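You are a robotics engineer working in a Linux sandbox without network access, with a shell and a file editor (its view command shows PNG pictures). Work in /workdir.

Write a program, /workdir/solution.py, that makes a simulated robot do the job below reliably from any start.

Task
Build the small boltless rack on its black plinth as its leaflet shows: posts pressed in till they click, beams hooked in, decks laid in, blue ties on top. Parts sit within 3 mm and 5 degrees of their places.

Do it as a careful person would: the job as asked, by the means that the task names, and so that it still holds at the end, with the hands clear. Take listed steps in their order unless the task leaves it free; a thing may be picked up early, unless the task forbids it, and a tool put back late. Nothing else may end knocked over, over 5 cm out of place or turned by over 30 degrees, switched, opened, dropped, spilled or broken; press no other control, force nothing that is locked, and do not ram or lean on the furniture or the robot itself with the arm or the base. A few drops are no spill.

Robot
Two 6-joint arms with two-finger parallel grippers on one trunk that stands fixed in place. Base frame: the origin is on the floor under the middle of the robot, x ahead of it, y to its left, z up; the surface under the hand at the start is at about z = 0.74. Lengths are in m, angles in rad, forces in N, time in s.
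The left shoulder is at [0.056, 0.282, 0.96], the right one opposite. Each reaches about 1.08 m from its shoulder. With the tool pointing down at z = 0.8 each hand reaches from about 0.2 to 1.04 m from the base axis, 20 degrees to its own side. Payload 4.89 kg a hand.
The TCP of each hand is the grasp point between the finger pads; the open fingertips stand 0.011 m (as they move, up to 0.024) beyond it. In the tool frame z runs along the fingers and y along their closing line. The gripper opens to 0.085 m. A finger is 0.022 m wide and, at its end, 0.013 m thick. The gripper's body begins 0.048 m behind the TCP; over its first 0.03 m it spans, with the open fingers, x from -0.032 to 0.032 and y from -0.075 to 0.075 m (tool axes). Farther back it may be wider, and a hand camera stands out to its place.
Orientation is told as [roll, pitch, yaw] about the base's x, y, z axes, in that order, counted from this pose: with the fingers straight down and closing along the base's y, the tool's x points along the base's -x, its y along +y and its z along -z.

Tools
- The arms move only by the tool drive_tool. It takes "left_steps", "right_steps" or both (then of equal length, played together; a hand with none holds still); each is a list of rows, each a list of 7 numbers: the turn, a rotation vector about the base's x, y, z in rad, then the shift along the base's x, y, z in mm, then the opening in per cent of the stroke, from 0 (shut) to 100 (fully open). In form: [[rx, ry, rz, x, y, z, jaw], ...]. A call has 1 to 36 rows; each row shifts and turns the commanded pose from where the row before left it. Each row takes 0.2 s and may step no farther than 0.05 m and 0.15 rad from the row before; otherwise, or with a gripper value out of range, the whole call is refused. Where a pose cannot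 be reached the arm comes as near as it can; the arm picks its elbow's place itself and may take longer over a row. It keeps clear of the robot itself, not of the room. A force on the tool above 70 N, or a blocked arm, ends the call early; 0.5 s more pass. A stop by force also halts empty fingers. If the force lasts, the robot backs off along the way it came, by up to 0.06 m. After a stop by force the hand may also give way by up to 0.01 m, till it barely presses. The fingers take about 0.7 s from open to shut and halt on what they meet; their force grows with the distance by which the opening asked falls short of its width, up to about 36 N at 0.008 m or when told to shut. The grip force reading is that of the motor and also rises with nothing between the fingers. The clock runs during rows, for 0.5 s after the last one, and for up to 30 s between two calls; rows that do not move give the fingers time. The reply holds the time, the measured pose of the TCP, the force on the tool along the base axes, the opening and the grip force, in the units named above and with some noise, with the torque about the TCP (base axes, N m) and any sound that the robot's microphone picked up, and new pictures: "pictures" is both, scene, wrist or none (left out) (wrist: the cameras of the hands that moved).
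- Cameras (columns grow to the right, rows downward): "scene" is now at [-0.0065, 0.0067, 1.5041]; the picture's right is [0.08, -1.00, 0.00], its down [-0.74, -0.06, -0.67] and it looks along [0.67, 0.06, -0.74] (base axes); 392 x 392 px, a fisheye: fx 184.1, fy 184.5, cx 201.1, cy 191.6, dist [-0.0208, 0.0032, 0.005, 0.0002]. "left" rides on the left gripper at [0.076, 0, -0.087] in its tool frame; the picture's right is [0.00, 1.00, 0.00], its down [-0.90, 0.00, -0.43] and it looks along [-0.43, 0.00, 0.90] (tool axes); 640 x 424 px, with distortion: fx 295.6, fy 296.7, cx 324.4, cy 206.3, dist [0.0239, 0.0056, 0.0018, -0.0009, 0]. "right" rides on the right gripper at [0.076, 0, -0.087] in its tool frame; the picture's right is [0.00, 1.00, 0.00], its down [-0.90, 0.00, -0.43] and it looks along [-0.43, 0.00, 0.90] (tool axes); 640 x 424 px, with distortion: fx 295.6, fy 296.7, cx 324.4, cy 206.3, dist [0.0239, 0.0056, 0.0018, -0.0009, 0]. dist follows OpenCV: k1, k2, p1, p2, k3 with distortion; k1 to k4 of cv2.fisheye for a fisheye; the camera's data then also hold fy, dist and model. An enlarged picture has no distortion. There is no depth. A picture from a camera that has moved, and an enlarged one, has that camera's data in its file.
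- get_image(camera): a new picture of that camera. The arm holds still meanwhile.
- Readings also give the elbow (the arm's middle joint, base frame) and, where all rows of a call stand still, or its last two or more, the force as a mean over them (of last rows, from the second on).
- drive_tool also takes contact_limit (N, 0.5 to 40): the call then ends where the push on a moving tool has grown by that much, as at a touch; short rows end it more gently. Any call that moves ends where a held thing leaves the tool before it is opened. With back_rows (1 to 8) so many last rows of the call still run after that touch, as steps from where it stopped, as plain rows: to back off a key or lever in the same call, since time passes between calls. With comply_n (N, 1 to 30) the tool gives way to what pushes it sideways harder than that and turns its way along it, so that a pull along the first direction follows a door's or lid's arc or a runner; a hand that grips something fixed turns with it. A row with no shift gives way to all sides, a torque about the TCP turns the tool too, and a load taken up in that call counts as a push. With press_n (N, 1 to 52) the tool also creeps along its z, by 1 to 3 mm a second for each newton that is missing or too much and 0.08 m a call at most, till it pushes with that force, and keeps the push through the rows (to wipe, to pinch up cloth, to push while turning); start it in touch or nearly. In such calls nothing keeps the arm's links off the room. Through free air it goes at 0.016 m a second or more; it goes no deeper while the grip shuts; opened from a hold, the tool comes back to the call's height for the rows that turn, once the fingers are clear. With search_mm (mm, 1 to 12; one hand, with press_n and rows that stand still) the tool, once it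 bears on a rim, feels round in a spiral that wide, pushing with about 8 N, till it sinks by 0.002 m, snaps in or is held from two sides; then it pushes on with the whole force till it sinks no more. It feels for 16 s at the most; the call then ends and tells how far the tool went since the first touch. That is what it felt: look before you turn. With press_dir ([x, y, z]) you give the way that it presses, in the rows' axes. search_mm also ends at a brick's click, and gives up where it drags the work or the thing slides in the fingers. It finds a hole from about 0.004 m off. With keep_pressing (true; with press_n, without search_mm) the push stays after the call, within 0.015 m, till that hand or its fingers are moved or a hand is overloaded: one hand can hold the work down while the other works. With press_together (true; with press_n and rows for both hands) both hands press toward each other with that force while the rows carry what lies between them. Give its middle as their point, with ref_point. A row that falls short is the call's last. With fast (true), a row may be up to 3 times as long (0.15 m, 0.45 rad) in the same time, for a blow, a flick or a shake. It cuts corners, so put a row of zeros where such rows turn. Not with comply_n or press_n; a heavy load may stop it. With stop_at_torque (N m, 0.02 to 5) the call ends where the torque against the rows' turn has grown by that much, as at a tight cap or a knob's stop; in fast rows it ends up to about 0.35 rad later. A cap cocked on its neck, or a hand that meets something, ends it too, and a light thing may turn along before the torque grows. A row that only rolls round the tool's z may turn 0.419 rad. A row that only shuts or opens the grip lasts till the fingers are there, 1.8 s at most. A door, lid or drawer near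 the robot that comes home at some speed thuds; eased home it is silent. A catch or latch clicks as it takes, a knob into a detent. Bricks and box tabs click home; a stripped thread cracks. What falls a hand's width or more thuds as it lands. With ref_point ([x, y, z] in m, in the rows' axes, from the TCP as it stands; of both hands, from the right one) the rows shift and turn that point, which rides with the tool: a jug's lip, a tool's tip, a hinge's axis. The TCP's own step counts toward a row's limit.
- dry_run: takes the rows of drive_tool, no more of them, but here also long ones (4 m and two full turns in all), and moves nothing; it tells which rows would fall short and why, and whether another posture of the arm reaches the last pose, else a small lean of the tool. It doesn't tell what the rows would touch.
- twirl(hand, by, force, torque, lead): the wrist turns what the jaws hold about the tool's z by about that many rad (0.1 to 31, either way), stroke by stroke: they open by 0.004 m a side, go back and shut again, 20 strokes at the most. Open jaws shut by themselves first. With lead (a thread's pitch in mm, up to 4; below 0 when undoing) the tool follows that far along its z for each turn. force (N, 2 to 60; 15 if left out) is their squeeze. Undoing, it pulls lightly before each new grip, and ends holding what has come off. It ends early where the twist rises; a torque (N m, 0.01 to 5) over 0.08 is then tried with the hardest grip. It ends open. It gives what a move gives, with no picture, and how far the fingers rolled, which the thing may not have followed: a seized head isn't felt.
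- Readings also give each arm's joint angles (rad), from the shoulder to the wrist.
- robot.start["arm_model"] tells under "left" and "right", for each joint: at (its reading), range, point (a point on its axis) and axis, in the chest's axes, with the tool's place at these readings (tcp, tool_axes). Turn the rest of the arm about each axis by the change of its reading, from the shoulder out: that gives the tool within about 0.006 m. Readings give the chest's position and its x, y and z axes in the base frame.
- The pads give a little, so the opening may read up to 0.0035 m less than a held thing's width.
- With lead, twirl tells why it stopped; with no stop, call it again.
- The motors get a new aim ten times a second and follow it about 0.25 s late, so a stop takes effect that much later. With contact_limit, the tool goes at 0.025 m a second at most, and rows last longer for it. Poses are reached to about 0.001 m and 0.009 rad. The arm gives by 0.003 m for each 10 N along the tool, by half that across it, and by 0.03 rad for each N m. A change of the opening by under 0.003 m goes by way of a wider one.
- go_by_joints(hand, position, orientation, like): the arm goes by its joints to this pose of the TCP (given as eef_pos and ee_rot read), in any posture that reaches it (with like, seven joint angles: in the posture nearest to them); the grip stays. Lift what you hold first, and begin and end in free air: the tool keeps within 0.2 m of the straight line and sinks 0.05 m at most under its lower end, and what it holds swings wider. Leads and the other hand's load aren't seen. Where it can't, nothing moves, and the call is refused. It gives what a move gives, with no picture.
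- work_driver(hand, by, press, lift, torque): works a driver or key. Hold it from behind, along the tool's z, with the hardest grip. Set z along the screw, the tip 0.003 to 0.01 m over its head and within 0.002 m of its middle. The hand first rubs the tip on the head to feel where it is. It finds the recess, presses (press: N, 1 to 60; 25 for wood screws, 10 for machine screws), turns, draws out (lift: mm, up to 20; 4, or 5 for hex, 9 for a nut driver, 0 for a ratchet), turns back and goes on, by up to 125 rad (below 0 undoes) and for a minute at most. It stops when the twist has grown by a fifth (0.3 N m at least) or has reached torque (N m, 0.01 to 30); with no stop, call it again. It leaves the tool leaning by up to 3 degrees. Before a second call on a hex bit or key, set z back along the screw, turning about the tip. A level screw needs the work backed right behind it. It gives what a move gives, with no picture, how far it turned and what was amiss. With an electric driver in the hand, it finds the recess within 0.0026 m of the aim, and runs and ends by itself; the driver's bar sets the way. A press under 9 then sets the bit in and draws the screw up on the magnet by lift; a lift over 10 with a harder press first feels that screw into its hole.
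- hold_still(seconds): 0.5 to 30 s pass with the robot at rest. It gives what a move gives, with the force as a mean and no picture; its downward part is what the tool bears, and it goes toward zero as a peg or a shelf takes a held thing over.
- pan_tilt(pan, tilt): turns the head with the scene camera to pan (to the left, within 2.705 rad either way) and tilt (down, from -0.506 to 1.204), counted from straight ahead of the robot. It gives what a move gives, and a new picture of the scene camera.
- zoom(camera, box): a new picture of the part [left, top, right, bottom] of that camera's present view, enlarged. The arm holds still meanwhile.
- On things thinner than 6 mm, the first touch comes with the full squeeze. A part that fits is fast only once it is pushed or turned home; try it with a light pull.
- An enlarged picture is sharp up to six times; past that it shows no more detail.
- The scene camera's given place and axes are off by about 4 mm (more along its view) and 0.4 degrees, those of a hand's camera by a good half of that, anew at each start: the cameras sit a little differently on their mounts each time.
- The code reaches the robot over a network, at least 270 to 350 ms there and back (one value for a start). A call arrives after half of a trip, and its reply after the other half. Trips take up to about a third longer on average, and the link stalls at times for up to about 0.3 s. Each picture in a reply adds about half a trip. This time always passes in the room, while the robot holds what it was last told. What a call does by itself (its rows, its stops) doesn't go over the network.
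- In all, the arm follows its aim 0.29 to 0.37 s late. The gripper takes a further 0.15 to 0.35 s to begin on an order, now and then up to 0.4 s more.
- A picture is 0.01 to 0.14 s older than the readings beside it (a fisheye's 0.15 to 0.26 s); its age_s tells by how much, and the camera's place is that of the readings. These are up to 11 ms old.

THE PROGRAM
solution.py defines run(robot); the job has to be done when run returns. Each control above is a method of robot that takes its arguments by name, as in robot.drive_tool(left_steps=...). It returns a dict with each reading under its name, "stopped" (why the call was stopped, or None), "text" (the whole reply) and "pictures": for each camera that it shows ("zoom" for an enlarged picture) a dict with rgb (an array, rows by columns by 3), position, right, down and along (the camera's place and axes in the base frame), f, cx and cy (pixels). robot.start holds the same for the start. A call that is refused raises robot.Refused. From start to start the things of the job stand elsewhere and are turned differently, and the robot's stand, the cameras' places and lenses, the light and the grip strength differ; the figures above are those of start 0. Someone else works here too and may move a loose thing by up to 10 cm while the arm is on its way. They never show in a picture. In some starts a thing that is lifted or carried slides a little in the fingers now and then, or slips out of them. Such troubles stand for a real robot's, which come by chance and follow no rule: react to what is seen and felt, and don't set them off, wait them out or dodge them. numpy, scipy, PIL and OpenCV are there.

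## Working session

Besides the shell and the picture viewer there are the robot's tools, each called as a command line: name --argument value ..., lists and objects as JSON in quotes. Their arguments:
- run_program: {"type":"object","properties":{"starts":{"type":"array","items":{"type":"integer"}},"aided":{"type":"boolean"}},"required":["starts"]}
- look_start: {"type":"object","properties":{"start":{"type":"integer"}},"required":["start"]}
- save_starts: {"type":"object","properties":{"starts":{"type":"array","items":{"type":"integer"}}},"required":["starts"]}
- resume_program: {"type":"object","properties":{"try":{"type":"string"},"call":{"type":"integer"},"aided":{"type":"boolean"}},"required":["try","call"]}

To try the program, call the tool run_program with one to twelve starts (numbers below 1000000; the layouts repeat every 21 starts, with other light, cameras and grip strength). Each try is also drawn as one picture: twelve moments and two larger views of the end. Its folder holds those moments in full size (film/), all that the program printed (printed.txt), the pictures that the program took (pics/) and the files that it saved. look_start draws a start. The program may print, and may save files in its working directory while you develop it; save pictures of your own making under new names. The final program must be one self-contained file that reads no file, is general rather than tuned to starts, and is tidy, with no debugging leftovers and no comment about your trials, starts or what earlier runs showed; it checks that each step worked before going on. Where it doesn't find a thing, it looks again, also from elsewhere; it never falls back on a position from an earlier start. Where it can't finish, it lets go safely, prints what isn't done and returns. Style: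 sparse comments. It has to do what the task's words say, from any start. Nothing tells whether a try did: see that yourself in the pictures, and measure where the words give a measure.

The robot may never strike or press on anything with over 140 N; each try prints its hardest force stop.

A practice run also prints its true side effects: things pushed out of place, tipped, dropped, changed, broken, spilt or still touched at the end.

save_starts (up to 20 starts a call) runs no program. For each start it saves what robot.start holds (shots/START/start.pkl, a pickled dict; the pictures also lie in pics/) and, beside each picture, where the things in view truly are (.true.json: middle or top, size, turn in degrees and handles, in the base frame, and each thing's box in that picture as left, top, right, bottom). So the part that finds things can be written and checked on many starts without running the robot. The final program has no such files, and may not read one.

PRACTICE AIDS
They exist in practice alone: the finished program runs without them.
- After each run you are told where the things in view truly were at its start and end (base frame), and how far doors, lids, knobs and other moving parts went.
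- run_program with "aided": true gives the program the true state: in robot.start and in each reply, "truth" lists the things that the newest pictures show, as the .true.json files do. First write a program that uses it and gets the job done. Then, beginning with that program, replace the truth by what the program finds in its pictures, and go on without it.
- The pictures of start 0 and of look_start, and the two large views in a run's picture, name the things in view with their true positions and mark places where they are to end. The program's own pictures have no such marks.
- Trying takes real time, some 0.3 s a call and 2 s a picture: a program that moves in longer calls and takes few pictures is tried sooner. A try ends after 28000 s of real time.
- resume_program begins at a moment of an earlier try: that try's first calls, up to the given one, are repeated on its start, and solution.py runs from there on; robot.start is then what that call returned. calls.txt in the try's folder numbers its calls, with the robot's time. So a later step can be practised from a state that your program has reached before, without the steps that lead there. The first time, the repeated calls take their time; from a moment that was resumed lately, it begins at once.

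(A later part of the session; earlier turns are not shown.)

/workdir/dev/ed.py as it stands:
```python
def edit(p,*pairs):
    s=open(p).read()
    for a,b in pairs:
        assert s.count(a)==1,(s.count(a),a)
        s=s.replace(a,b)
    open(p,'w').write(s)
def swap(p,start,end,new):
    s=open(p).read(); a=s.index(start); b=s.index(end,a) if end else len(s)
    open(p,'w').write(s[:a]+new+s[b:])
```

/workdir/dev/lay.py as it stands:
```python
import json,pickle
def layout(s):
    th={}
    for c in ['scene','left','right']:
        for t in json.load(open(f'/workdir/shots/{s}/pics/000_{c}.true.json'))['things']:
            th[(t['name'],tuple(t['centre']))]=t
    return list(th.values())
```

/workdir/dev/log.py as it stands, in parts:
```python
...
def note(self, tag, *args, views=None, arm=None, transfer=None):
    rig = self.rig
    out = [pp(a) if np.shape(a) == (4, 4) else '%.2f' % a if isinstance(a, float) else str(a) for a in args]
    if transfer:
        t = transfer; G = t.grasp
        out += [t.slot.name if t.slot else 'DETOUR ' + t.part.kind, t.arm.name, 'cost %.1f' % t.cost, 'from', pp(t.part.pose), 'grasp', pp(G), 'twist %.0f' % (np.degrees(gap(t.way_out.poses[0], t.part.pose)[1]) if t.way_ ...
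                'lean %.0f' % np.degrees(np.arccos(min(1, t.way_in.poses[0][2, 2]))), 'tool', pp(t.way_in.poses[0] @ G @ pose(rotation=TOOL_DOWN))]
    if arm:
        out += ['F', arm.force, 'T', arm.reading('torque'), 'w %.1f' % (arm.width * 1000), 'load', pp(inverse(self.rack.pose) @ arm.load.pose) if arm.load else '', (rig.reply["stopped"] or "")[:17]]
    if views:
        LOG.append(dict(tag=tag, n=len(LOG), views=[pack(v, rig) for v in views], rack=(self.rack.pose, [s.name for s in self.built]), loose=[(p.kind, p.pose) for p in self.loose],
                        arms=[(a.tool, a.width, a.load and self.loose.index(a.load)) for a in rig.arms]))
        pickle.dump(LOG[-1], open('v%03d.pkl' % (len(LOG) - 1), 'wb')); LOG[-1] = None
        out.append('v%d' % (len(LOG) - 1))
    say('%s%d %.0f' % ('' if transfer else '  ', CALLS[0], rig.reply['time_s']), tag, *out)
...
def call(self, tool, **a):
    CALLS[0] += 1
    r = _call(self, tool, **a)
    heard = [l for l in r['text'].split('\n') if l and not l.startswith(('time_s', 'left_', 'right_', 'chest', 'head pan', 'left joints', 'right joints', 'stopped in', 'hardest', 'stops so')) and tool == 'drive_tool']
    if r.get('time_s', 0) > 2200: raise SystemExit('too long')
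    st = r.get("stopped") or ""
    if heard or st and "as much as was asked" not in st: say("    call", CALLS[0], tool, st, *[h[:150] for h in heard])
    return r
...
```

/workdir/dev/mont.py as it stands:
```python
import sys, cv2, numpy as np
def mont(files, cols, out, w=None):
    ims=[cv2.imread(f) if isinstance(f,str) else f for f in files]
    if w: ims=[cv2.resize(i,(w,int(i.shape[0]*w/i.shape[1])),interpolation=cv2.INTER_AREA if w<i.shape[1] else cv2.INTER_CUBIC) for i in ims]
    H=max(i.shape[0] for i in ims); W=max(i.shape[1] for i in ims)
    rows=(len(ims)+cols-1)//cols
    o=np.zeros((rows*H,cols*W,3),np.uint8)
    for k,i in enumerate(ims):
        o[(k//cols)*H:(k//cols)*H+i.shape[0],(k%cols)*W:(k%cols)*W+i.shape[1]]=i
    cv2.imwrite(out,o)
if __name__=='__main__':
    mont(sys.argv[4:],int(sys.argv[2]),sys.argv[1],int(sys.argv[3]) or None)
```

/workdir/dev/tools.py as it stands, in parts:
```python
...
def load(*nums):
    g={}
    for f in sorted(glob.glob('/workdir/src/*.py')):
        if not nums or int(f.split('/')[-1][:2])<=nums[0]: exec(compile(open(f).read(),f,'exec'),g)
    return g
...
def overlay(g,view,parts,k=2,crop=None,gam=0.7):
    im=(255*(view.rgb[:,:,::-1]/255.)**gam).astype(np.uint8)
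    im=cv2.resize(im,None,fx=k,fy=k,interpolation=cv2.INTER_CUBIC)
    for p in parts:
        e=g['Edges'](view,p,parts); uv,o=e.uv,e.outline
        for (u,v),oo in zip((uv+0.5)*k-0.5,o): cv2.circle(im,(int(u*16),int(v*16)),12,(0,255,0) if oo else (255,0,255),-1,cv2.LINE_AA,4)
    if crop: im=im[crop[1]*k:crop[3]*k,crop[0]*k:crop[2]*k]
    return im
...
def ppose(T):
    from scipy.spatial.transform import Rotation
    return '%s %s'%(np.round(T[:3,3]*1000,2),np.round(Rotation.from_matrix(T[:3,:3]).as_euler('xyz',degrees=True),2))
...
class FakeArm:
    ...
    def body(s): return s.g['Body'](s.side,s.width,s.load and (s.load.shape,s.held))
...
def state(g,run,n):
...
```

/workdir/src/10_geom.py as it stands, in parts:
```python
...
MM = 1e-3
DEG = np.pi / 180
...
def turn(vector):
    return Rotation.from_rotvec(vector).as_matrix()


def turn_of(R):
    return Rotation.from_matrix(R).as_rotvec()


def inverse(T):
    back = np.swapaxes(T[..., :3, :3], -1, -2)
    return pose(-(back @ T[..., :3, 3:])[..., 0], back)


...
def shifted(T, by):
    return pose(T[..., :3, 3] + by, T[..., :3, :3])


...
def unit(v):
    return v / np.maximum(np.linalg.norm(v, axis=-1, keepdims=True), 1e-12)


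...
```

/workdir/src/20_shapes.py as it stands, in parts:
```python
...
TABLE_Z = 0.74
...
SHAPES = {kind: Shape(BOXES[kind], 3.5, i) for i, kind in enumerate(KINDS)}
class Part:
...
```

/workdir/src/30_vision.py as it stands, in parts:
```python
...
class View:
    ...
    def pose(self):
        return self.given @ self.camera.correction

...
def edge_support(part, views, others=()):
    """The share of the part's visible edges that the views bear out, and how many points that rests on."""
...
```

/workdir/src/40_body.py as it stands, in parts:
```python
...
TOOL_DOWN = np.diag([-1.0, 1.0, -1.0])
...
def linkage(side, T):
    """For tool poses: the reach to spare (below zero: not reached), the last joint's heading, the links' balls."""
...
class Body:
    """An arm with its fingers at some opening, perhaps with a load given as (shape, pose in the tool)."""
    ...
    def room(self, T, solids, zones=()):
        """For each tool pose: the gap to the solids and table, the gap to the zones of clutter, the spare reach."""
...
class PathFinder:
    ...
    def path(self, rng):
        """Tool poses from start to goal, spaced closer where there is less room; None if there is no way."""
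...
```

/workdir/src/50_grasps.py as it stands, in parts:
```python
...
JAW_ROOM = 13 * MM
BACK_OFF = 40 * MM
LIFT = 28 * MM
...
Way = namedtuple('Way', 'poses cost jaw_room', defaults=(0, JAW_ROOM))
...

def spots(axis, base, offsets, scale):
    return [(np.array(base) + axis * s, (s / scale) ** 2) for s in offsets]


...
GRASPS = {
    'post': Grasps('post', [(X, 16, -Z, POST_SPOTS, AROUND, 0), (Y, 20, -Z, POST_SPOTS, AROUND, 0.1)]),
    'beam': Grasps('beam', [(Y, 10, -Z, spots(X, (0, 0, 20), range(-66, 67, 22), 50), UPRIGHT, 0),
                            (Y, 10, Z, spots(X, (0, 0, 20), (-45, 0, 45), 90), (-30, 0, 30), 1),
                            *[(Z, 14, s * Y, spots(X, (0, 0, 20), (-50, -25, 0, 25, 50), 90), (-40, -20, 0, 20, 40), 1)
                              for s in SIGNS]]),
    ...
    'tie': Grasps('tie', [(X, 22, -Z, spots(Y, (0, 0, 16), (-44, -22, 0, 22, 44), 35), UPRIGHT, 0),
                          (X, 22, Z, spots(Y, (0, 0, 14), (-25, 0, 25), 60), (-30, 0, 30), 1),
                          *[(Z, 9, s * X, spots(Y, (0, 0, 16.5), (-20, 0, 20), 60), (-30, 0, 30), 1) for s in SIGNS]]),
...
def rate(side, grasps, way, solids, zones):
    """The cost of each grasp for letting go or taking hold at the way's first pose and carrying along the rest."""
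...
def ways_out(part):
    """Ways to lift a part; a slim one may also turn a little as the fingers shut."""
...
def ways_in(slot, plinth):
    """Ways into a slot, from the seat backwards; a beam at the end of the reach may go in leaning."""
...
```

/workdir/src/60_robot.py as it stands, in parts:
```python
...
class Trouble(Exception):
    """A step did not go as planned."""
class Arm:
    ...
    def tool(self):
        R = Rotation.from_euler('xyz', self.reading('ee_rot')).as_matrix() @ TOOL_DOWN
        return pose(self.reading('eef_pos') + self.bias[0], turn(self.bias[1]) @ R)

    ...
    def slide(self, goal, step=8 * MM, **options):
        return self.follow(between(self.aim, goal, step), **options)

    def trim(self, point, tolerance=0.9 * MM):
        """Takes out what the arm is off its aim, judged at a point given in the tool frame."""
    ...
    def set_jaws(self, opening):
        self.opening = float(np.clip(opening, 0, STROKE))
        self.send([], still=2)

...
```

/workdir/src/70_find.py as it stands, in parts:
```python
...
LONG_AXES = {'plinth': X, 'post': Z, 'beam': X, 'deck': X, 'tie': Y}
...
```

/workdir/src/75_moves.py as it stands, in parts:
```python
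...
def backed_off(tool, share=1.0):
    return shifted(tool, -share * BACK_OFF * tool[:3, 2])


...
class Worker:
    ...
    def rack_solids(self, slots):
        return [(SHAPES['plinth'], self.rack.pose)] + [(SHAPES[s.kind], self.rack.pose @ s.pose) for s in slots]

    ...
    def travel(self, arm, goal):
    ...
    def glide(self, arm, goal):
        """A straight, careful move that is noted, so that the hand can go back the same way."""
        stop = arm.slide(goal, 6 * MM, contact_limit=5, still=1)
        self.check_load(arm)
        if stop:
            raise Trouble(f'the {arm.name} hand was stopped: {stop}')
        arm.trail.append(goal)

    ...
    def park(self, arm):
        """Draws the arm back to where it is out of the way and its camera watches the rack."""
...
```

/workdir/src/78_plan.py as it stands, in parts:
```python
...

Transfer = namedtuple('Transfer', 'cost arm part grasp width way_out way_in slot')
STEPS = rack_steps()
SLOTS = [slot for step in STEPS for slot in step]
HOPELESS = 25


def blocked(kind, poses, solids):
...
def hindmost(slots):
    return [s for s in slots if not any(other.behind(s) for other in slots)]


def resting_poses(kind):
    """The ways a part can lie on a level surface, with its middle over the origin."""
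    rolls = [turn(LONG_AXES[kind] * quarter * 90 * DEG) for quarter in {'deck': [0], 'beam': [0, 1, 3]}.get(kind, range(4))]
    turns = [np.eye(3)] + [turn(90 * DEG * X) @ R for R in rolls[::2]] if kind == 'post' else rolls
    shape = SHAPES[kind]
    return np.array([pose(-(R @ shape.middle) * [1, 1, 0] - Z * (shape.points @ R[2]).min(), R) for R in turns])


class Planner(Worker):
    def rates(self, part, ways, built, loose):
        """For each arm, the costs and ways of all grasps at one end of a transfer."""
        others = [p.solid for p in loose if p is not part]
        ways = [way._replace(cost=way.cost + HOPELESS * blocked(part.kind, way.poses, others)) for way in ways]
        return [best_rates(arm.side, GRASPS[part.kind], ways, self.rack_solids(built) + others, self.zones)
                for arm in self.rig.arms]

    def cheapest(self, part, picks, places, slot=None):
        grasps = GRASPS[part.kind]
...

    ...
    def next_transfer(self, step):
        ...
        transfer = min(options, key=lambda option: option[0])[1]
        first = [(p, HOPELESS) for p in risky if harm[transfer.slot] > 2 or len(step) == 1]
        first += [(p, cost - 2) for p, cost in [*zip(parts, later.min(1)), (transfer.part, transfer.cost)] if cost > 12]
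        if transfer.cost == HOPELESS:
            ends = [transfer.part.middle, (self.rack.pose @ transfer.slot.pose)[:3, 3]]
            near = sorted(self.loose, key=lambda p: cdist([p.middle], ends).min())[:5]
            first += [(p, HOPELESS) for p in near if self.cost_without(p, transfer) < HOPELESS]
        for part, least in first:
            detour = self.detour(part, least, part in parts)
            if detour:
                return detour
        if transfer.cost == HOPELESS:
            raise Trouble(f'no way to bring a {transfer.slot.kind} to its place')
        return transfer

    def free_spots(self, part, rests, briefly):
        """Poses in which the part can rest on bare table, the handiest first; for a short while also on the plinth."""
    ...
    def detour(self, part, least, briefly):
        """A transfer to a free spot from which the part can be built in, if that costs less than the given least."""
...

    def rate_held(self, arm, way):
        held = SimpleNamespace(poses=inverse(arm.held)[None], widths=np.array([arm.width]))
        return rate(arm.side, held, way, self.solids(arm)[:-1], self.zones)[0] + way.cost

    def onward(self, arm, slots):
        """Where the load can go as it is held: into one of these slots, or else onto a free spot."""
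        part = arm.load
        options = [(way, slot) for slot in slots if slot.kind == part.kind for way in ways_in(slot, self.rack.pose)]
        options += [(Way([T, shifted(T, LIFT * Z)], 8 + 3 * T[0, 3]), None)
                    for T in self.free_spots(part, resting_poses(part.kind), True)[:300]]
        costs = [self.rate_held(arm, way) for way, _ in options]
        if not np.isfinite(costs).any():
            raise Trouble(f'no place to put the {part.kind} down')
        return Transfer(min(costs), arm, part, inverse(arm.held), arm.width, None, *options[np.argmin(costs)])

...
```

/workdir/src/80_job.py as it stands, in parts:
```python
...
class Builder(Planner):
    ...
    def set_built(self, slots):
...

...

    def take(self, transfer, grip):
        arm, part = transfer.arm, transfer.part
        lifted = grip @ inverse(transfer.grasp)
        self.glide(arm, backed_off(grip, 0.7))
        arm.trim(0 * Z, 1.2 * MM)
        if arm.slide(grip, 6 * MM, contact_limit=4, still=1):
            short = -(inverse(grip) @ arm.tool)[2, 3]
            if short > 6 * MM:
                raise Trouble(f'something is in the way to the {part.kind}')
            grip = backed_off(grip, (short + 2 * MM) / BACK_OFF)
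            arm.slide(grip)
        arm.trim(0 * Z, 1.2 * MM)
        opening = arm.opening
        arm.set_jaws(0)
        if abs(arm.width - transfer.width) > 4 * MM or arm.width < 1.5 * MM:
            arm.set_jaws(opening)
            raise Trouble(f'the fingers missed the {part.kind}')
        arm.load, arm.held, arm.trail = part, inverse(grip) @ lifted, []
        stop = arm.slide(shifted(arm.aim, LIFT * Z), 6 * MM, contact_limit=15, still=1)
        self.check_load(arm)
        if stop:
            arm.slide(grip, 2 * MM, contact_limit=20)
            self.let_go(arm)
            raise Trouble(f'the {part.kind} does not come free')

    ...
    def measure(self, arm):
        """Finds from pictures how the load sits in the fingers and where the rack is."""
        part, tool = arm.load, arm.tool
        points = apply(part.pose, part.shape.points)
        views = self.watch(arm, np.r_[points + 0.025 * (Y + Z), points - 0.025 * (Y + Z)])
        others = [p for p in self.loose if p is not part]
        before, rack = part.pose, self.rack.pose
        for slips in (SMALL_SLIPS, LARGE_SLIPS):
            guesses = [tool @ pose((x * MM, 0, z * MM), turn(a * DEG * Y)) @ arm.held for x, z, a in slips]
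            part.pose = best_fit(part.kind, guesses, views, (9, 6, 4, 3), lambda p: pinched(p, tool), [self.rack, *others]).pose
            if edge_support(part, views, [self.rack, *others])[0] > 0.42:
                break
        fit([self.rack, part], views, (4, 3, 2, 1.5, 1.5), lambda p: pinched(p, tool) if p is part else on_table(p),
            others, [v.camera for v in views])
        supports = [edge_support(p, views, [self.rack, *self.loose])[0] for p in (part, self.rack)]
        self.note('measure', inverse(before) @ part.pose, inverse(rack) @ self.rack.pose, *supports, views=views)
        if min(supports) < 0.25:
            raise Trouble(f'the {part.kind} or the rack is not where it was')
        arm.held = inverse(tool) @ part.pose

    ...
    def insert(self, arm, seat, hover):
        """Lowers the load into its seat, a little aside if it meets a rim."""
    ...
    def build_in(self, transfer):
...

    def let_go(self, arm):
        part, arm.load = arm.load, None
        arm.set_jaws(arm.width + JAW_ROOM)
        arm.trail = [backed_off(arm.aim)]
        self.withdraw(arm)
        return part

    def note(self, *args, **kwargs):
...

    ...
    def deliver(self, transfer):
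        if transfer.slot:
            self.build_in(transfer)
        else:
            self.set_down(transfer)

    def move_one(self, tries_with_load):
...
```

View /workdir/dev/m.png

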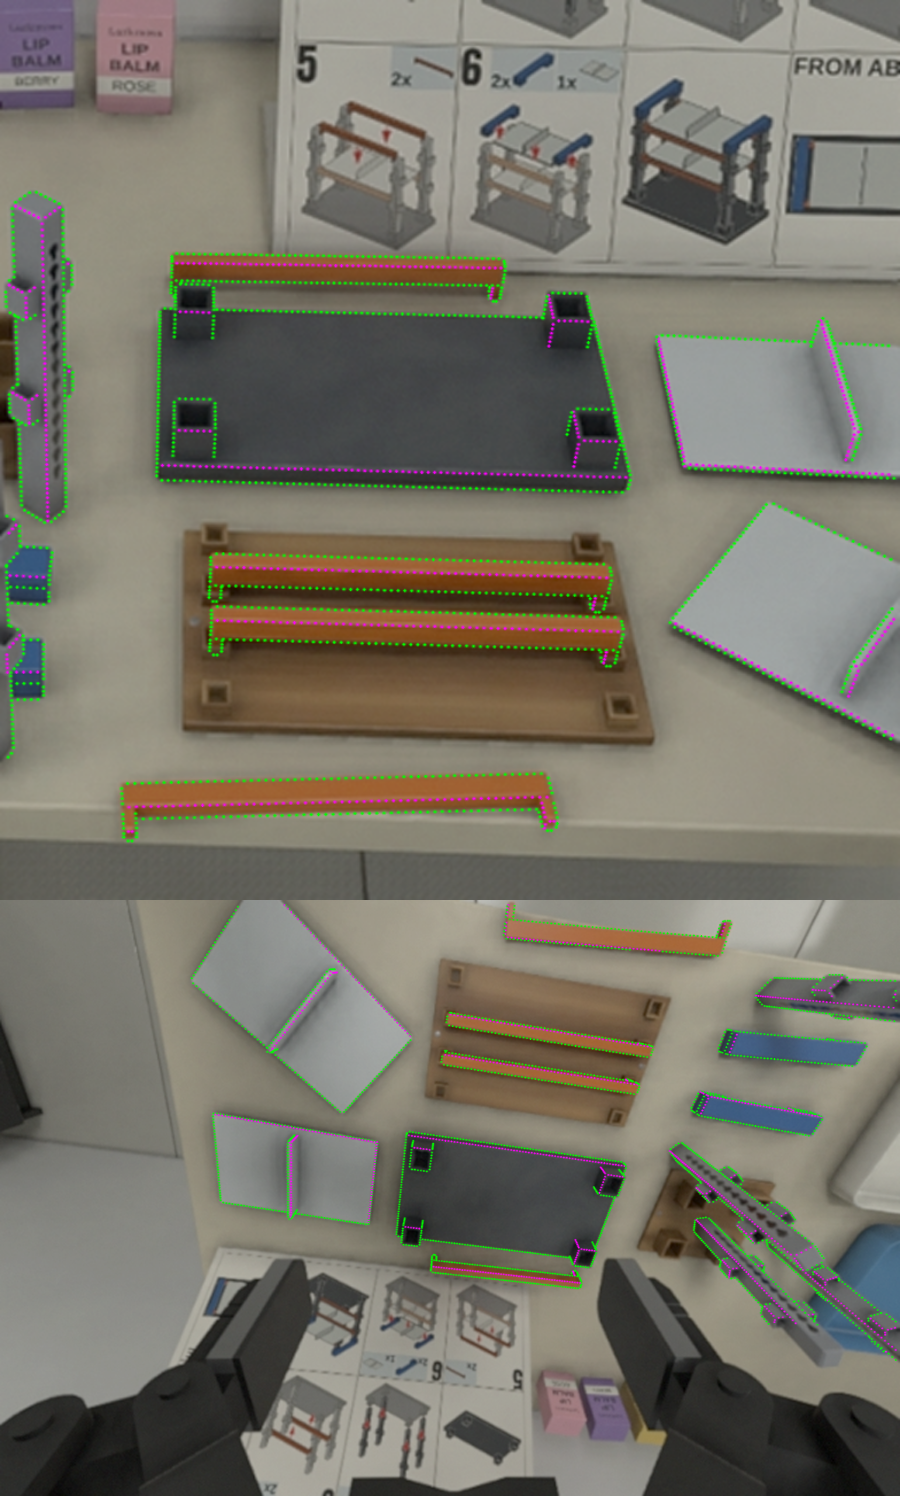

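```bash
cd /workdir; python3 - <<'E'
import sys; sys.path.insert(0,'dev')
from ed import *
edit('src/50_grasps.py',("(X, 22, Z, spots(Y, (0, 0, 14), (-25, 0, 25), 60), (-30, 0, 30), 1),","(X, 22, Z, spots(Y, (0, 0, 9), (-48, -24, 0, 24, 48), 60), (-45, -30, -15, 0, 15, 30, 45), 1),"),
 ('''def spots(axis''','''def one_grasp(G, width):
    return SimpleNamespace(poses=G[None], widths=np.array([width]))


def spots(axis'''))
edit('src/78_plan.py',("way_in slot')","way_in slot taker', defaults=(None, None))"),
('''HOPELESS = 25
''','''HOPELESS = 25
MEETING_POINT = np.array([0.55, 0, 1.07])
'''),
('''            detour = self.detour(part, least, part in parts)
            if detour:
''','''            detour = self.detour(part, least, part in parts) or least > 20 and self.handover(part, hindmost(step))
            if detour:
'''),
('''        held = SimpleNamespace(poses=inverse(arm.held)[None], widths=np.array([arm.width]))
        return rate(arm.side, held, way, self.solids(arm)[:-1], self.zones)[0] + way.cost
''','''        return rate(arm.side, one_grasp(inverse(arm.held), arm.width), way, self.solids(arm)[:-1], self.zones)[0] + way.cost
'''),
('''self.free_spots(part, resting_poses(part.kind), True)[:300]]''','''self.free_spots(part, resting_poses(part.kind), len(options) > 0)[:300]]'''),
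('''    def rate_held(''','''    def meetings(self, part, arms, costs, count=4000):
        """Pairs of grasps, each with a pose in free air where both arms reach the part so; the cheapest first."""
        poses = GRASPS[part.kind].poses
        chosen = [self.rng.choice(len(c), count, p=np.exp(-c) / np.exp(-c).sum()) for c in costs]
        between_hands = unit(sum(poses[i, :3, 2] for i in chosen))
        R = turn(unit(np.cross(between_hands, -Z)) * np.arccos(-between_hands[:, 2:]))
        R = turn(self.rng.normal(0, 0.25, (count, 3))) @ turn(np.outer(self.rng.uniform(0, 2 * np.pi, count), Z)) @ R
        T = pose(self.rng.normal(MEETING_POINT, 0.03, (count, 3)) - R @ part.shape.middle, R)
        fine = [(linkage(arm.side, G)[0] > 0.04) & (G[:, 1, 2] * arm.side < -0.3)
                for arm, G in zip(arms, (T @ poses[i] for i in chosen))]
        total = np.where(np.all(fine, 0), sum(c[i] for c, i in zip(costs, chosen)), np.inf)
        return [(total[k], T[k], [i[k] for i in chosen]) for k in np.argsort(total)[:250] if total[k] < HOPELESS]

    def handover(self, part, slots):
        """A transfer that ends in free air, where the other hand takes the part by a grasp that serves better."""
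        grasps, options = GRASPS[part.kind], []
        picks = self.rates(part, ways_out(part), self.built, self.loose)
        places = [self.rates(part, ways_in(s, self.rack.pose), self.built, self.loose) for s in slots if s.kind == part.kind]
        put_down = np.where(grasps.poses[:, 2, 2] < -0.8, 6, np.inf)
        solids = self.rack_solids(self.built) + [p.solid for p in self.loose if p is not part]
        for a in (0, 1):
            arms = self.rig.arms[a], self.rig.arms[1 - a]
            costs = grasps.costs + [picks[a][0] + part.shunned, np.min([put_down] + [p[1 - a][0] for p in places], 0)]
            for cost, T, (i, j) in self.meetings(part, arms, costs) if costs[0].min() < HOPELESS else ():
                holds = [(arm, grasps.poses[k], grasps.widths[k]) for arm, k in zip(arms, (i, j))]
                for (arm, G, width), (other, H, other_width) in (holds, holds[::-1]):
                    balls = Body(other.side, other_width).balls(T @ H) * [1, 1, 1, 1.3] + [0, 0, 0, 6 * MM]
                    cost += rate(arm.side, one_grasp(G, width), Way([T]), solids + [balls], self.zones)[0]
                taker = Transfer(0, arms[1], part, *holds[1][1:], None, None)
                options.append(Transfer(cost, arms[0], part, *holds[0][1:], picks[a][1][i], Way([T]), None, taker))
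        return min((t for t in options if t.cost < HOPELESS), key=lambda t: t.cost, default=None)

    def rate_held('''))
p='src/80_job.py'
swap(p,'    def take(self','        stop = arm.slide(shifted(arm.aim, LIFT','''    def grasp(self, transfer, grip):
        """Moves in and shuts the fingers, a little short if they meet something; gives the part's pose in the tool."""
        arm, kind = transfer.arm, transfer.part.kind
        held = inverse(transfer.grasp)
        self.glide(arm, backed_off(grip, 0.7))
        arm.trim(0 * Z, 1.2 * MM)
        if arm.slide(grip, 6 * MM, contact_limit=4, still=1):
            short = 2 * MM - (inverse(grip) @ arm.tool)[2, 3]
            if short > 8 * MM:
                raise Trouble(f'something is in the way to the {kind}')
            held = shifted(held, short * Z)
            arm.slide(backed_off(grip, short / BACK_OFF))
        arm.trim(0 * Z, 1.2 * MM)
        opening = arm.opening
        arm.set_jaws(0)
        self.note('grasp', arm=arm)
        if abs(arm.width - transfer.width) > 4 * MM or arm.width < 1.5 * MM:
            arm.set_jaws(opening)
            raise Trouble(f'the fingers missed the {kind}')
        arm.trail = []
        return held

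    def take(self, transfer, grip):
        arm, part = transfer.arm, transfer.part
        arm.held, arm.load, grip = self.grasp(transfer, grip), part, arm.aim
''')
edit(p,('''        supports = [edge_support(p, views, [self.rack, *self.loose])[0] for p in (part, self.rack)]
''','''        supports = [edge_support(p, views, [self.rack, *self.loose]) for p in (part, self.rack)]
'''),("*supports, views=views)","*np.ravel(supports), views=views)"),
('''        if min(supports) < 0.25:
''','''        if any(support < 0.25 and count > 150 for support, count in supports):
'''),
('''    def let_go(self''','''    def hand_over(self, transfer):
        giver, part, taking = transfer.arm, transfer.part, transfer.taker
        taker = taking.arm
        self.travel(giver, transfer.way_in.poses[0] @ transfer.grasp)
        self.measure(giver)
        taker.set_jaws(taking.width + JAW_ROOM)
        grip = part.pose @ taking.grasp
        if taker.body.room(grip[None], [Body(giver.side, giver.width).balls(giver.tool)])[0, 0] < 5 * MM:
            raise Trouble(f'the {part.kind} has slid too far in the fingers')
        self.travel(taker, backed_off(grip))
        self.measure(giver)
        held = self.grasp(taking, part.pose @ taking.grasp)
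        self.let_go(giver)
        taker.load, taker.held = part, held
        self.park(giver)

    def let_go(self'''),
('''            self.build_in(transfer)
        else:''','''            self.build_in(transfer)
        elif transfer.taker:
            self.hand_over(transfer)
        else:'''))
edit('dev/log.py',("'DETOUR ' + t.part.kind","('HANDOVER ' if t.taker else 'DETOUR ') + t.part.kind"),
("    if arm:\n","        if t.taker: out += ['taker', pp(t.taker.grasp), pp(t.way_in.poses[0] @ t.taker.grasp @ pose(rotation=TOOL_DOWN))]\n    if arm:\n"),
("if heard or st and","if heard or st and"))
E
dev/mk.sh dev/log.py; cd dev; cat > q3.py <<'E'
from tools import *
g=load(); globals().update(g)
def pp(T): return '[%s|%s]' % (' '.join('%.0f' % v for v in T[:3, 3] * 1000), ' '.join('%.0f' % v for v in np.degrees(turn_of(T[:3, :3]))))
b,V=state(g,'021_start25',0)
p=min((p for p in b.loose if p.kind=='beam'),key=lambda p:p.pose[2,2])
def show(p,slots):
    t0=time.time(); t=b.handover(p,slots)
    if t is None: print('none'); return
    T=t.way_in.poses[0]
    print('%.1fs'%(time.time()-t0),t.arm.name,'%.1f'%t.cost,pp(t.grasp),pp(t.taker.grasp),'tools',pp(T@t.grasp@pose(rotation=TOOL_DOWN)),pp(T@t.taker.grasp@pose(rotation=TOOL_DOWN)),
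      'gap %.0f'%(1000*Body(t.arm.side,t.width).room((T@t.grasp)[None],[Body(-t.arm.side,t.taker.width).balls(T@t.taker.grasp)])[0,0]))
b.set_built(SLOTS[:4]); b.loose=[q for q in b.loose if q.kind!='post']
show(p,[SLOTS[4]])
b.set_built(SLOTS[:8]); show(p,[SLOTS[8]])
for kind,slot,n in (('beam',SLOTS[4],4),('tie',SLOTS[10],10)):
    b.set_built(SLOTS[:n])
    for roll in (90,180):
        for yaw in (0,50,100):
            R=turn(yaw*DEG*Z)@turn(LONG_AXES[kind]*roll*DEG)
            q=Part(kind,pose(np.array([0.7,0.12,TABLE_Z])-Z*(SHAPES[kind].points@R[2]).min(),R)); b.loose=[q]
            t=b.cheapest(q,b.rates(q,ways_out(q),b.built,b.loose),b.rates(q,ways_in(slot,b.rack.pose),b.built,b.loose))
            print(kind,roll,yaw,'direct %.1f'%t.cost,end=' '); show(q,[slot])
E
python3 q3.py
```

```text
1892 solution.py
2.5s left 6.3 [-50 -21 20|-90 -0 -0] [17 0 33|177 -0 31] tools [568 38 1103|-45 -24 15] [519 -9 1082|38 13 34] gap 27
4.2s left 4.9 [-25 -21 20|-90 -0 -0] [24 0 33|179 0 -16] tools [579 14 1095|-48 -25 41] [562 -38 1089|40 2 42] gap 24
beam 90 0 direct 25.0 2.0s left 6.3 [50 21 20|0 127 -127] [-17 0 33|-0 -160 -0] tools [574 42 1149|-40 -22 30] [535 -15 1132|40 23 45] gap 27
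beam 90 50 direct 25.0 2.5s left 6.3 [50 21 20|0 127 -127] [-17 0 33|-0 -160 -0] tools [613 -5 1109|-39 3 -37] [546 14 1089|51 -6 -19] gap 27
beam 90 100 direct 25.0 2.1s left 6.4 [50 21 20|0 127 -127] [-17 0 33|-0 -160 -0] tools [637 -92 1106|-46 -1 -40] [572 -74 1081|44 -10 -19] gap 27
beam 180 0 direct 25.0 1.0s left 6.8 [-45 0 -1|0 0 180] [17 0 33|177 -0 31] tools [545 -41 1140|-25 70 31] [534 -51 1070|27 -84 31] gap 38
beam 180 50 direct 25.0 0.9s left 6.9 [-45 0 -1|0 0 180] [38 0 32|175 -0 44] tools [526 -77 1143|-11 49 32] [548 -58 1058|31 -98 21] gap 52
beam 180 100 direct 25.0 0.9s left 7.0 [-45 0 -1|0 0 180] [38 0 32|175 -0 44] tools [559 -19 1132|-20 57 33] [571 -11 1044|29 -90 29] gap 52
tie 90 0 direct 5.3 2.3s right 3.4 [-21 -20 16|69 69 69] [0 27 28|116 116 -21] tools [504 -42 1109|54 -18 -66] [506 10 1117|-35 15 -51] gap 18
tie 90 50 direct 5.2 2.2s right 3.4 [-21 -20 16|69 69 69] [0 30 27|107 107 -35] tools [582 -24 1114|47 7 -13] [536 6 1117|-42 -20 9] gap 18
tie 90 100 direct 5.2 2.6s right 3.2 [-21 -20 16|69 69 69] [0 28 28|112 112 -28] tools [557 -55 1081|43 14 -14] [512 -26 1088|-45 -7 11] gap 18
tie 180 0 direct 25.0 1.5s right 4.4 [0 -48 -12|0 0 90] [0 11 24|94 94 -49] tools [500 -36 1056|44 28 -32] [448 8 1068|-93 9 85] gap 24
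tie 180 50 direct 25.0 1.5s right 4.2 [0 -29 -11|-12 12 89] [0 14 27|-107 107 35] tools [532 -10 1120|29 -66 40] [556 15 1073|-23 55 42] gap 21
tie 180 100 direct 25.0 1.5s left 4.2 [0 24 -12|0 0 90] [0 -30 27|-107 107 35] tools [541 -16 1087|-18 -88 -33] [570 -45 1139|24 52 -25] gap 21
```

run_program --starts '[25,30,31,32,33,34]'

```text
start 25: the program ran to its end; ended at 1158 s after 552 calls; force stops 0; side effects: none; picture: runs/023_start25/film.png
truly, at the start (base frame, m): rack plinth middle [0.89, -0.135, 0.759], turned -90.0 degrees; rack beam middle [0.597, -0.093, 0.745], turned 94.0 degrees; rack beam middle [0.691, -0.135, 0.761], turned -90.0 degrees; rack deck middle [0.708, -0.375, 0.757], turned 53.0 degrees; rack beam middle [0.728, -0.135, 0.761], turned -90.0 degrees; rack beam middle [0.996, -0.113, 0.753], turned -89.0 degrees; rack deck middle [0.89, -0.39, 0.757], turned -92.0 degrees; end tie middle [0.67, 0.115, 0.75], turned 3.0 degrees; end tie middle [0.74, 0.115, 0.75], turned -2.0 degrees; rack post middle [0.625, 0.074, 0.842], turned -118.0 degrees; rack post middle [0.888, 0.12, 0.85], turned 108.0 degrees; rack post middle [0.901, 0.232, 0.842], turned -146.0 degrees; rack post middle [0.799, 0.057, 0.842], turned -37.0 degrees; white tray middle [0.73, 0.39, 0.76], turned -90.0 degrees
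truly, at the end (base frame, m): rack plinth middle [0.89, -0.135, 0.759], turned -90.0 degrees; rack beam middle [0.942, -0.136, 0.85], turned -90.0 degrees; rack beam middle [0.837, -0.136, 0.92], turned 90.0 degrees; rack deck middle [0.89, -0.136, 0.873], turned 90.0 degrees; rack beam middle [0.941, -0.136, 0.92], turned -90.0 degrees; rack beam middle [0.838, -0.135, 0.85], turned 90.0 degrees; rack deck middle [0.89, -0.135, 0.943], turned -90.0 degrees; end tie middle [0.89, -0.245, 0.96], turned 90.0 degrees; end tie middle [0.89, -0.025, 0.96], turned -90.0 degrees; rack post middle [0.838, -0.246, 0.859], turned -89.0 degrees; rack post middle [0.941, -0.025, 0.859], turned 90.0 degrees; rack post middle [0.837, -0.026, 0.859], turned -90.0 degrees; rack post middle [0.942, -0.245, 0.859], turned -90.0 degrees
The rack is built.

start 30: the program ran to its end; ended at 1708 s after 595 calls; force stops 0; side effects: none; picture: runs/023_start30/film.png
truly, at the start (base frame, m): rack plinth middle [0.9, -0.086, 0.759], turned -91.0 degrees; rack beam middle [0.654, -0.085, 0.761], turned -90.0 degrees; rack beam middle [0.691, -0.085, 0.761], turned -90.0 degrees; rack deck middle [0.723, -0.364, 0.757], turned 74.0 degrees; rack beam middle [0.728, -0.085, 0.761], turned -90.0 degrees; rack beam middle [0.765, -0.085, 0.761], turned -90.0 degrees; rack deck middle [0.912, -0.331, 0.757], turned -95.0 degrees; end tie middle [0.71, 0.223, 0.75], turned -107.0 degrees; end tie middle [0.751, 0.121, 0.75], turned -135.0 degrees; rack post middle [0.648, 0.122, 0.842], turned -34.0 degrees; rack post middle [1.035, 0.123, 0.842], turned 81.0 degrees; rack post middle [0.614, 0.045, 0.842], turned 62.0 degrees; rack post middle [1.017,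 0.295, 0.842], turned 33.0 degrees
truly, at the end (base frame, m): rack plinth middle [0.9, -0.086, 0.759], turned -91.0 degrees; rack beam middle [0.813, -0.085, 0.745], turned -91.0 degrees; rack beam middle [0.952, -0.087, 0.92], turned 89.0 degrees; rack deck middle [0.9, -0.086, 0.873], turned 89.0 degrees; rack beam middle [0.848, -0.084, 0.85], turned -91.0 degrees; rack beam middle [0.952, -0.087, 0.85], turned 89.0 degrees; rack deck middle [0.912, -0.331, 0.757], turned -95.0 degrees; end tie middle [0.71, 0.223, 0.75], turned -107.0 degrees; end tie middle [0.751, 0.121, 0.75], turned -135.0 degrees; rack post middle [0.95, -0.197, 0.859], turned -90.0 degrees; rack post middle [0.954, 0.023, 0.859], turned 89.0 degrees; rack post middle [0.846, -0.195, 0.859], turned 90.0 degrees; rack post middle [0.85, 0.025, 0.859], turned -90.0 degrees
Setback: the beam slipped out of the fingers
Setback: no way to bring a beam to its place
Setback: no way to bring a beam to its place
Setback: no way to bring a beam to its place
Setback: no way to bring a beam to its place
Setback: no way to bring a beam to its place
Setback: no way to bring a beam to its place
Setback: no way to bring a beam to its place
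Setback: no way to bring a beam to its place
Setback: no way to bring a beam to its place
Setback: no way to bring a beam to its place
Setback: no way to bring a beam to its place
Setback: no way to bring a beam to its place
Setback: no way to bring a beam to its place
Setback: no way to bring a beam to its place
Not done: upper near beam, upper deck, left tie, right tie

start 31: the program ran to its end; ended at 1111 s after 529 calls; force stops 0; side effects: none; picture: runs/023_start31/film.png
truly, at the start (base frame, m): rack plinth middle [0.873, -0.016, 0.759], turned -83.0 degrees; rack beam middle [0.654, -0.035, 0.761], turned -90.0 degrees; rack beam middle [0.691, -0.035, 0.761], turned -90.0 degrees; rack deck middle [0.683, -0.299, 0.757], turned -84.0 degrees; rack beam middle [0.728, -0.035, 0.761], turned -90.0 degrees; rack beam middle [0.765, -0.035, 0.761], turned -90.0 degrees; rack deck middle [0.926, -0.272, 0.757], turned -109.0 degrees; end tie middle [0.654, 0.188, 0.75], turned -3.0 degrees; end tie middle [0.925, 0.359, 0.75], turned -98.0 degrees; rack post middle [0.722, 0.196, 0.842], turned 128.0 degrees; rack post middle [0.894, 0.219, 0.85], turned -104.0 degrees; rack post middle [0.777, 0.163, 0.842], turned -64.0 degrees; rack post middle [0.723, 0.286, 0.842], turned 42.0 degrees; white tray middle [0.73, 0.49, 0.76], turned -90.0 degrees
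truly, at the end (base frame, m): rack plinth middle [0.874, -0.016, 0.759], turned -83.0 degrees; rack beam middle [0.925, -0.01, 0.85], turned 97.0 degrees; rack beam middle [0.822, -0.021, 0.92], turned 97.0 degrees; rack deck middle [0.873, -0.016, 0.943], turned -83.0 degrees; rack beam middle [0.925, -0.009, 0.92], turned -83.0 degrees; rack beam middle [0.822, -0.022, 0.85], turned 97.0 degrees; rack deck middle [0.874, -0.017, 0.873], turned -83.0 degrees; end tie middle [0.887, -0.125, 0.96], turned -83.0 degrees; end tie middle [0.861, 0.093, 0.96], turned -83.0 degrees; rack post middle [0.938, -0.119, 0.859], turned 97.0 degrees; rack post middle [0.912, 0.099, 0.859], turned -83.0 degrees; rack post middle [0.835, -0.131, 0.859], turned -84.0 degrees; rack post middle [0.809, 0.087, 0.859], turned 96.0 degrees
Setback: the fingers missed the post
The rack is built.

start 32: the program ran to its end; ended at 1066 s after 483 calls; force stops 0; side effects: none; picture: runs/023_start32/film.png
truly, at the start (base frame, m): rack plinth middle [0.911, -0.088, 0.759], turned -87.0 degrees; rack beam middle [0.653, -0.073, 0.761], turned -85.0 degrees; rack beam middle [0.691, -0.085, 0.761], turned -90.0 degrees; rack deck middle [0.702, -0.353, 0.757], turned -87.0 degrees; rack beam middle [0.728, -0.085, 0.761], turned -90.0 degrees; rack beam middle [0.765, -0.085, 0.761], turned -90.0 degrees; rack deck middle [0.88, -0.37, 0.757], turned 70.0 degrees; end tie middle [0.656, 0.202, 0.75], turned 138.0 degrees; end tie middle [0.761, 0.14, 0.75], turned 11.0 degrees; rack post middle [1.011, 0.139, 0.842], turned 39.0 degrees; rack post middle [0.795, 0.251, 0.843], turned 124.0 degrees; rack post middle [0.684, 0.064, 0.842], turned -115.0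 degrees; rack post middle [0.879, 0.293, 0.842], turned -55.0 degrees
truly, at the end (base frame, m): rack plinth middle [0.911, -0.088, 0.759], turned -88.0 degrees; rack beam middle [0.963, -0.086, 0.85], turned -88.0 degrees; rack beam middle [0.859, -0.09, 0.85], turned 92.0 degrees; rack deck middle [0.911, -0.088, 0.943], turned -88.0 degrees; rack beam middle [0.859, -0.091, 0.92], turned 92.0 degrees; rack beam middle [0.963, -0.086, 0.92], turned -88.0 degrees; rack deck middle [0.911, -0.088, 0.873], turned 92.0 degrees; end tie middle [0.916, -0.198, 0.96], turned 93.0 degrees; end tie middle [0.907, 0.021, 0.96], turned 92.0 degrees; rack post middle [0.958, 0.024, 0.859], turned 92.0 degrees; rack post middle [0.968, -0.196, 0.859], turned 93.0 degrees; rack post middle [0.864, -0.2, 0.859], turned -87.0 degrees; rack post middle [0.854, 0.019, 0.859], turned -87.0 degrees
The rack is built.

start 33: the program ran to its end; ended at 947 s after 469 calls; force stops 0; side effects: none; picture: runs/023_start33/film.png
truly, at the start (base frame, m): rack plinth middle [0.727, 0.072, 0.759], turned -140.0 degrees; rack beam middle [0.544, 0.255, 0.761], turned -135.0 degrees; rack beam middle [0.57, 0.229, 0.761], turned -135.0 degrees; rack deck middle [0.403, 0.046, 0.757], turned -131.0 degrees; rack beam middle [0.596, 0.203, 0.761], turned -135.0 degrees; rack beam middle [0.607, 0.142, 0.756], turned -145.0 degrees; rack deck middle [0.547, -0.12, 0.757], turned -144.0 degrees; end tie middle [0.735, 0.435, 0.75], turned -58.0 degrees; end tie middle [0.798, 0.399, 0.75], turned -30.0 degrees; rack post middle [0.983, 0.075, 0.842], turned -174.0 degrees; rack post middle [0.956, 0.193, 0.842], turned 21.0 degrees; rack post middle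 [0.825, 0.249, 0.85], turned 27.0 degrees; rack post middle [0.86, 0.367, 0.842], turned -10.0 degrees; counter rack leaflet middle [0.794, -0.189, 0.873], turned -125.0 degrees
truly, at the end (base frame, m): rack plinth middle [0.726, 0.072, 0.759], turned -140.0 degrees; rack beam middle [0.693, 0.112, 0.92], turned -140.0 degrees; rack beam middle [0.76, 0.032, 0.92], turned -140.0 degrees; rack deck middle [0.725, 0.071, 0.943], turned -140.0 degrees; rack beam middle [0.693, 0.112, 0.85], turned -140.0 degrees; rack beam middle [0.76, 0.032, 0.85], turned -140.0 degrees; rack deck middle [0.726, 0.072, 0.873], turned -140.0 degrees; end tie middle [0.642, 0.001, 0.96], turned -140.0 degrees; end tie middle [0.811, 0.142, 0.96], turned -140.0 degrees; rack post middle [0.844, 0.103, 0.859], turned -140.0 degrees; rack post middle [0.675, -0.038, 0.859], turned 40.0 degrees; rack post middle [0.778, 0.183, 0.859], turned 40.0 degrees; rack post middle [0.609, 0.042, 0.859], turned 40.0 degrees; counter rack leaflet middle [0.794, -0.189, 0.873], turned -125.0 degrees
The rack is built.

start 34: the program ran to its end; ended at 1134 s after 403 calls; force stops 0; side effects: none; picture: runs/023_start34/film.png
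truly, at the start (base frame, m): rack plinth middle [0.871, -0.118, 0.759], turned -89.0 degrees; rack beam middle [0.63, -0.134, 0.753], turned -90.0 degrees; rack beam middle [0.691, -0.135, 0.761], turned -90.0 degrees; rack deck middle [0.697, -0.4, 0.757], turned -84.0 degrees; rack beam middle [0.728, -0.135, 0.761], turned -90.0 degrees; rack beam middle [0.765, -0.135, 0.761], turned -90.0 degrees; rack deck middle [0.863, -0.419, 0.757], turned 74.0 degrees; end tie middle [0.651, 0.147, 0.75], turned 3.0 degrees; end tie middle [0.747, 0.151, 0.75], turned -57.0 degrees; rack post middle [0.722, 0.056, 0.842], turned 33.0 degrees; rack post middle [1.045, 0.056, 0.842], turned 89.0 degrees; rack post middle [0.875, 0.268, 0.842], turned 90.0 degrees; rack post middle [0.962, 0.057, 0.842], turned -28.0 degrees
truly, at the end (base frame, m): rack plinth middle [0.871, -0.118, 0.759], turned -89.0 degrees; rack beam middle [0.63, -0.134, 0.753], turned -90.0 degrees; rack beam middle [0.691, -0.135, 0.761], turned -90.0 degrees; rack deck middle [0.697, -0.4, 0.757], turned -84.0 degrees; rack beam middle [0.728, -0.135, 0.761], turned -90.0 degrees; rack beam middle [0.765, -0.135, 0.761], turned -90.0 degrees; rack deck middle [0.863, -0.419, 0.757], turned 74.0 degrees; end tie middle [0.651, 0.147, 0.75], turned 3.0 degrees; end tie middle [0.747, 0.151, 0.75], turned -57.0 degrees; rack post middle [0.821, -0.229, 0.859], turned 91.0 degrees; rack post middle [0.972, 0.119, 0.757], turned -101.0 degrees; rack post middle [0.921, -0.007, 0.859], turned 91.0 degrees; rack post middle [0.925, -0.227, 0.859], turned -89.0 degrees
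Setback: the post slipped out of the fingers
Setback: no way to bring a post to its place
Setback: no way to bring a post to its place
Setback: no way to bring a post to its place
Setback: no way to bring a post to its place
Setback: no way to bring a post to its place
Setback: no way to bring a post to its place
Setback: no way to bring a post to its place
Setback: no way to bring a post to its place
Setback: no way to bring a post to its place
Setback: no way to bring a post to its place
Setback: no way to bring a post to its place
Setback: no way to bring a post to its place
Setback: no way to bring a post to its place
Setback: no way to bring a post to its place
Not done: near left post, lower far beam, lower near beam, lower deck, upper far beam, upper near beam, upper deck, left tie, right tie
```

```bash
cd /workdir; for s in 30 34 31; do echo == $s; grep -m2 -B8 -A3 TROUBLE runs/023_start$s/log.txt | grep -v -E "misfit|placed|press|nudge|height" | cut -c1-250; done; grep -E "HANDOVER|DETOUR|onward" -A0 runs/023_start*/log.txt | cut -c1-330; grep -c TROUBLE runs/023*/log.txt
```

```text
== 30
  307 650 measure [0.0 -0.4 -0.2|-0.2 -0.0 -0.1] [0.1 0.1 0.0|0.0 0.0 0.0] 0.77 274.20 0.55 1611.40 v39
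312 659 transfer upper near beam right cost 0.3 from [654.0 -84.6 748.6|0.0 -0.0 89.8] grasp [0.0 0.0 33.5|0.0 180.0 0.0] twist 0 lean 0 tool [847.8 -85.7 940.7|-0.0 -0.0 88.8]
  318 675 prelook [0.7 1.2 3.5|-0.0 0.0 -0.2] 0.57 v41
  322 684 grasp F [ 0.14 -0.09  0.02] T [-0.03  0.    0.03] w 9.8 load  
    call 324 drive_tool  heard: thud
TROUBLE 324 the beam slipped out of the fingers
    call 325 drive_tool stopped in row 1 (right hand): the held thing left the tool; the commanded pose is now the measured one
  345 746 survey {'beam': 1} {'deck': 1, 'tie': 2, 'beam': 1} 8 v42
TROUBLE 345 no way to bring a beam to its place
  364 822 survey {} {'deck': 1, 'tie': 2, 'beam': 1} 8 v43
TROUBLE 364 no way to bring a beam to its place
== 34
    call 50 drive_tool stopped in row 4 (right hand): the force on the tool changed by as much as was asked; the commanded pose now lies on the row's line, as far along as the tool got heard: snap
55 142 transfer far left post left cost 1.2 from [1045.6 57.9 739.0|0.0 0.0 -92.2] grasp [0.0 -9.5 197.5|-100.8 100.8 41.8] twist 0 lean 0 tool [911.2 -7.7 953.2|0.6 -45.0 1.5]
  62 165 prelook [1.2 -3.0 2.7|0.0 -0.0 0.2] 0.59 v5
  67 176 grasp F [ 0.16 -0.2  -0.05] T [0.02 0.   0.01] w 16.0 load  
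    call 69 drive_tool stopped in row 10 (left hand): the held thing left the tool; the commanded pose is now the measured one heard: thud
TROUBLE 69 the post slipped out of the fingers
  90 236 survey {'post': 1} {'deck': 2, 'beam': 4, 'tie': 2, 'post': 3} 1 v6
90 236 transfer near right post right cost 0.1 from [721.2 56.4 740.0|-0.0 -0.0 33.9] grasp [0.0 0.0 201.5|127.3 127.3 0.0] twist 0 lean 0 tool [822.3 -228.1 957.2|0.0 0.0 1.3]
--
  126 328 prelook [1.4 -1.6 1.4|-0.0 -0.0 0.7] 0.63 v11
  133 341 grasp F [-0.24 -0.01  0.08] T [ 0.03  0.01 -0.03] w 16.2 load  
  138 349 measure [0.5 2.4 -14.8|0.2 -0.1 -0.2] [-0.9 -1.0 0.0|0.0 0.0 -0.0] 0.65 492.80 0.58 554.20 v12
  144 358 measure [0.9 -0.2 0.1|0.1 -0.0 -0.1] [0.1 -0.1 0.0|0.0 0.0 -0.0] 0.66 494.80 0.63 613.00 v13
    call 147 drive_tool stopped in row 17 (left hand): the force on the tool changed by as much as was asked; the commanded pose now lies on the row's line, as far along as the tool got heard: snap
TROUBLE 152 no way to bring a post to its place
  172 429 survey {} {'deck': 2, 'beam': 4, 'tie': 2, 'post': 1} 3 v15
== 31
  23 55 survey {'post': 4, 'beam': 4, 'deck': 2, 'tie': 2} {'deck': 2, 'beam': 4, 'tie': 2, 'post': 4} 0 v0
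23 55 transfer far right post right cost 6.8 from [1034.9 -71.8 757.0|78.2 53.4 -54.3] grasp [-18.0 0.0 60.4|155.9 -0.0 90.0] twist 0 lean 0 tool [940.3 -137.4 816.4|43.3 48.7 -75.1]
  28 94 prelook [0.4 2.0 -0.5|0.2 -0.1 9.5] 0.36 v1
  33 106 grasp F [ 0.09 -0.15 -0.1 ] T [0.   0.02 0.01] w 0.0 load  
TROUBLE 34 the fingers missed the post
  56 163 survey {'post': 1} {'deck': 2, 'beam': 4, 'tie': 2, 'post': 4} 0 v2
56 163 transfer far right post right cost 0.1 from [721.6 195.1 740.1|-0.0 -0.0 127.9] grasp [0.0 3.5 201.0|119.3 119.3 -15.7] twist 0 lean 0 tool [934.5 -120.1 957.0|0.9 -15.0 6.6]
  61 191 prelook [1.4 0.2 2.3|-0.0 0.0 -4.1] 0.48 v3
runs/023_start25/log.txt:86 208 transfer DETOUR beam right cost 10.5 from [995.8 -113.9 740.3|0.0 -0.0 -89.3] grasp [-39.4 0.0 32.7|177.3 0.0 -31.3] twist 16 lean 0 tool [754.0 17.5 772.7|-1.3 -20.0 -7.2]
--
runs/023_start25/log.txt:174 404 transfer HANDOVER beam left cost 6.4 from [583.1 -94.8 745.1|-69.5 65.0 -67.0] grasp [-50.0 -21.0 20.0|-90.0 -0.0 -0.0] twist 0 lean 54 tool [597.5 -11.4 1093.1|-40.9 -6.4 -34.1] taker [17.4 0.0 32.7|177.3 -0.0 31.3] [532.5 -0.6 1064.8|48.7 -10.1 -11.2]
--
runs/023_start25/log.txt:204 494 onward lower far beam right cost 1.4 from [563.7 10.8 1050.6|-40.0 -63.4 143.2] grasp [17.4 -0.0 32.7|177.3 -0.0 31.3] twist 0 lean 4 tool [939.5 -117.8 869.8|18.7 12.6 -88.0]
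runs/023_start25/log.txt:0
runs/023_start30/log.txt:15
runs/023_start31/log.txt:1
runs/023_start32/log.txt:0
runs/023_start33/log.txt:0
runs/023_start34/log.txt:15
```

```bash
cd /workdir/dev; cat > sv.py <<'E'
from tools import *
g=load(); globals().update(g)
ims=[]
for a in sys.argv[1:]:
    run,n,ks=a.split(':'); b,V=state(g,run,int(n))
    print(run,n,len(V),[(p.kind,ppose(p.pose)) for p in b.loose if p.pose[2,2]<0.99])
    for k in ks.split(','):
        v=V[int(k)]; ims.append(cv2.resize(overlay(g,v,[b.rack,*b.loose],2),(640,int(640*v.size[1]/v.size[0])),interpolation=cv2.INTER_AREA)[-520:])
mont(ims,3,'m.png')
E
python3 sv.py 023_start30:42:1,3,7 023_start34:15:0,3,4 023_start31:0:1,3,4
```

```text
023_start30 42 10 [('beam', '[839.05 -85.62 747.45] [-94.94   0.02  88.99]')]
023_start34 15 10 [('post', '[959.41  18.81 758.24] [ 93.75 -84.75 168.81]')]
023_start31 0 10 [('post', '[1034.9   -71.75  757.04] [89.82 69.29 -0.83]')]
```

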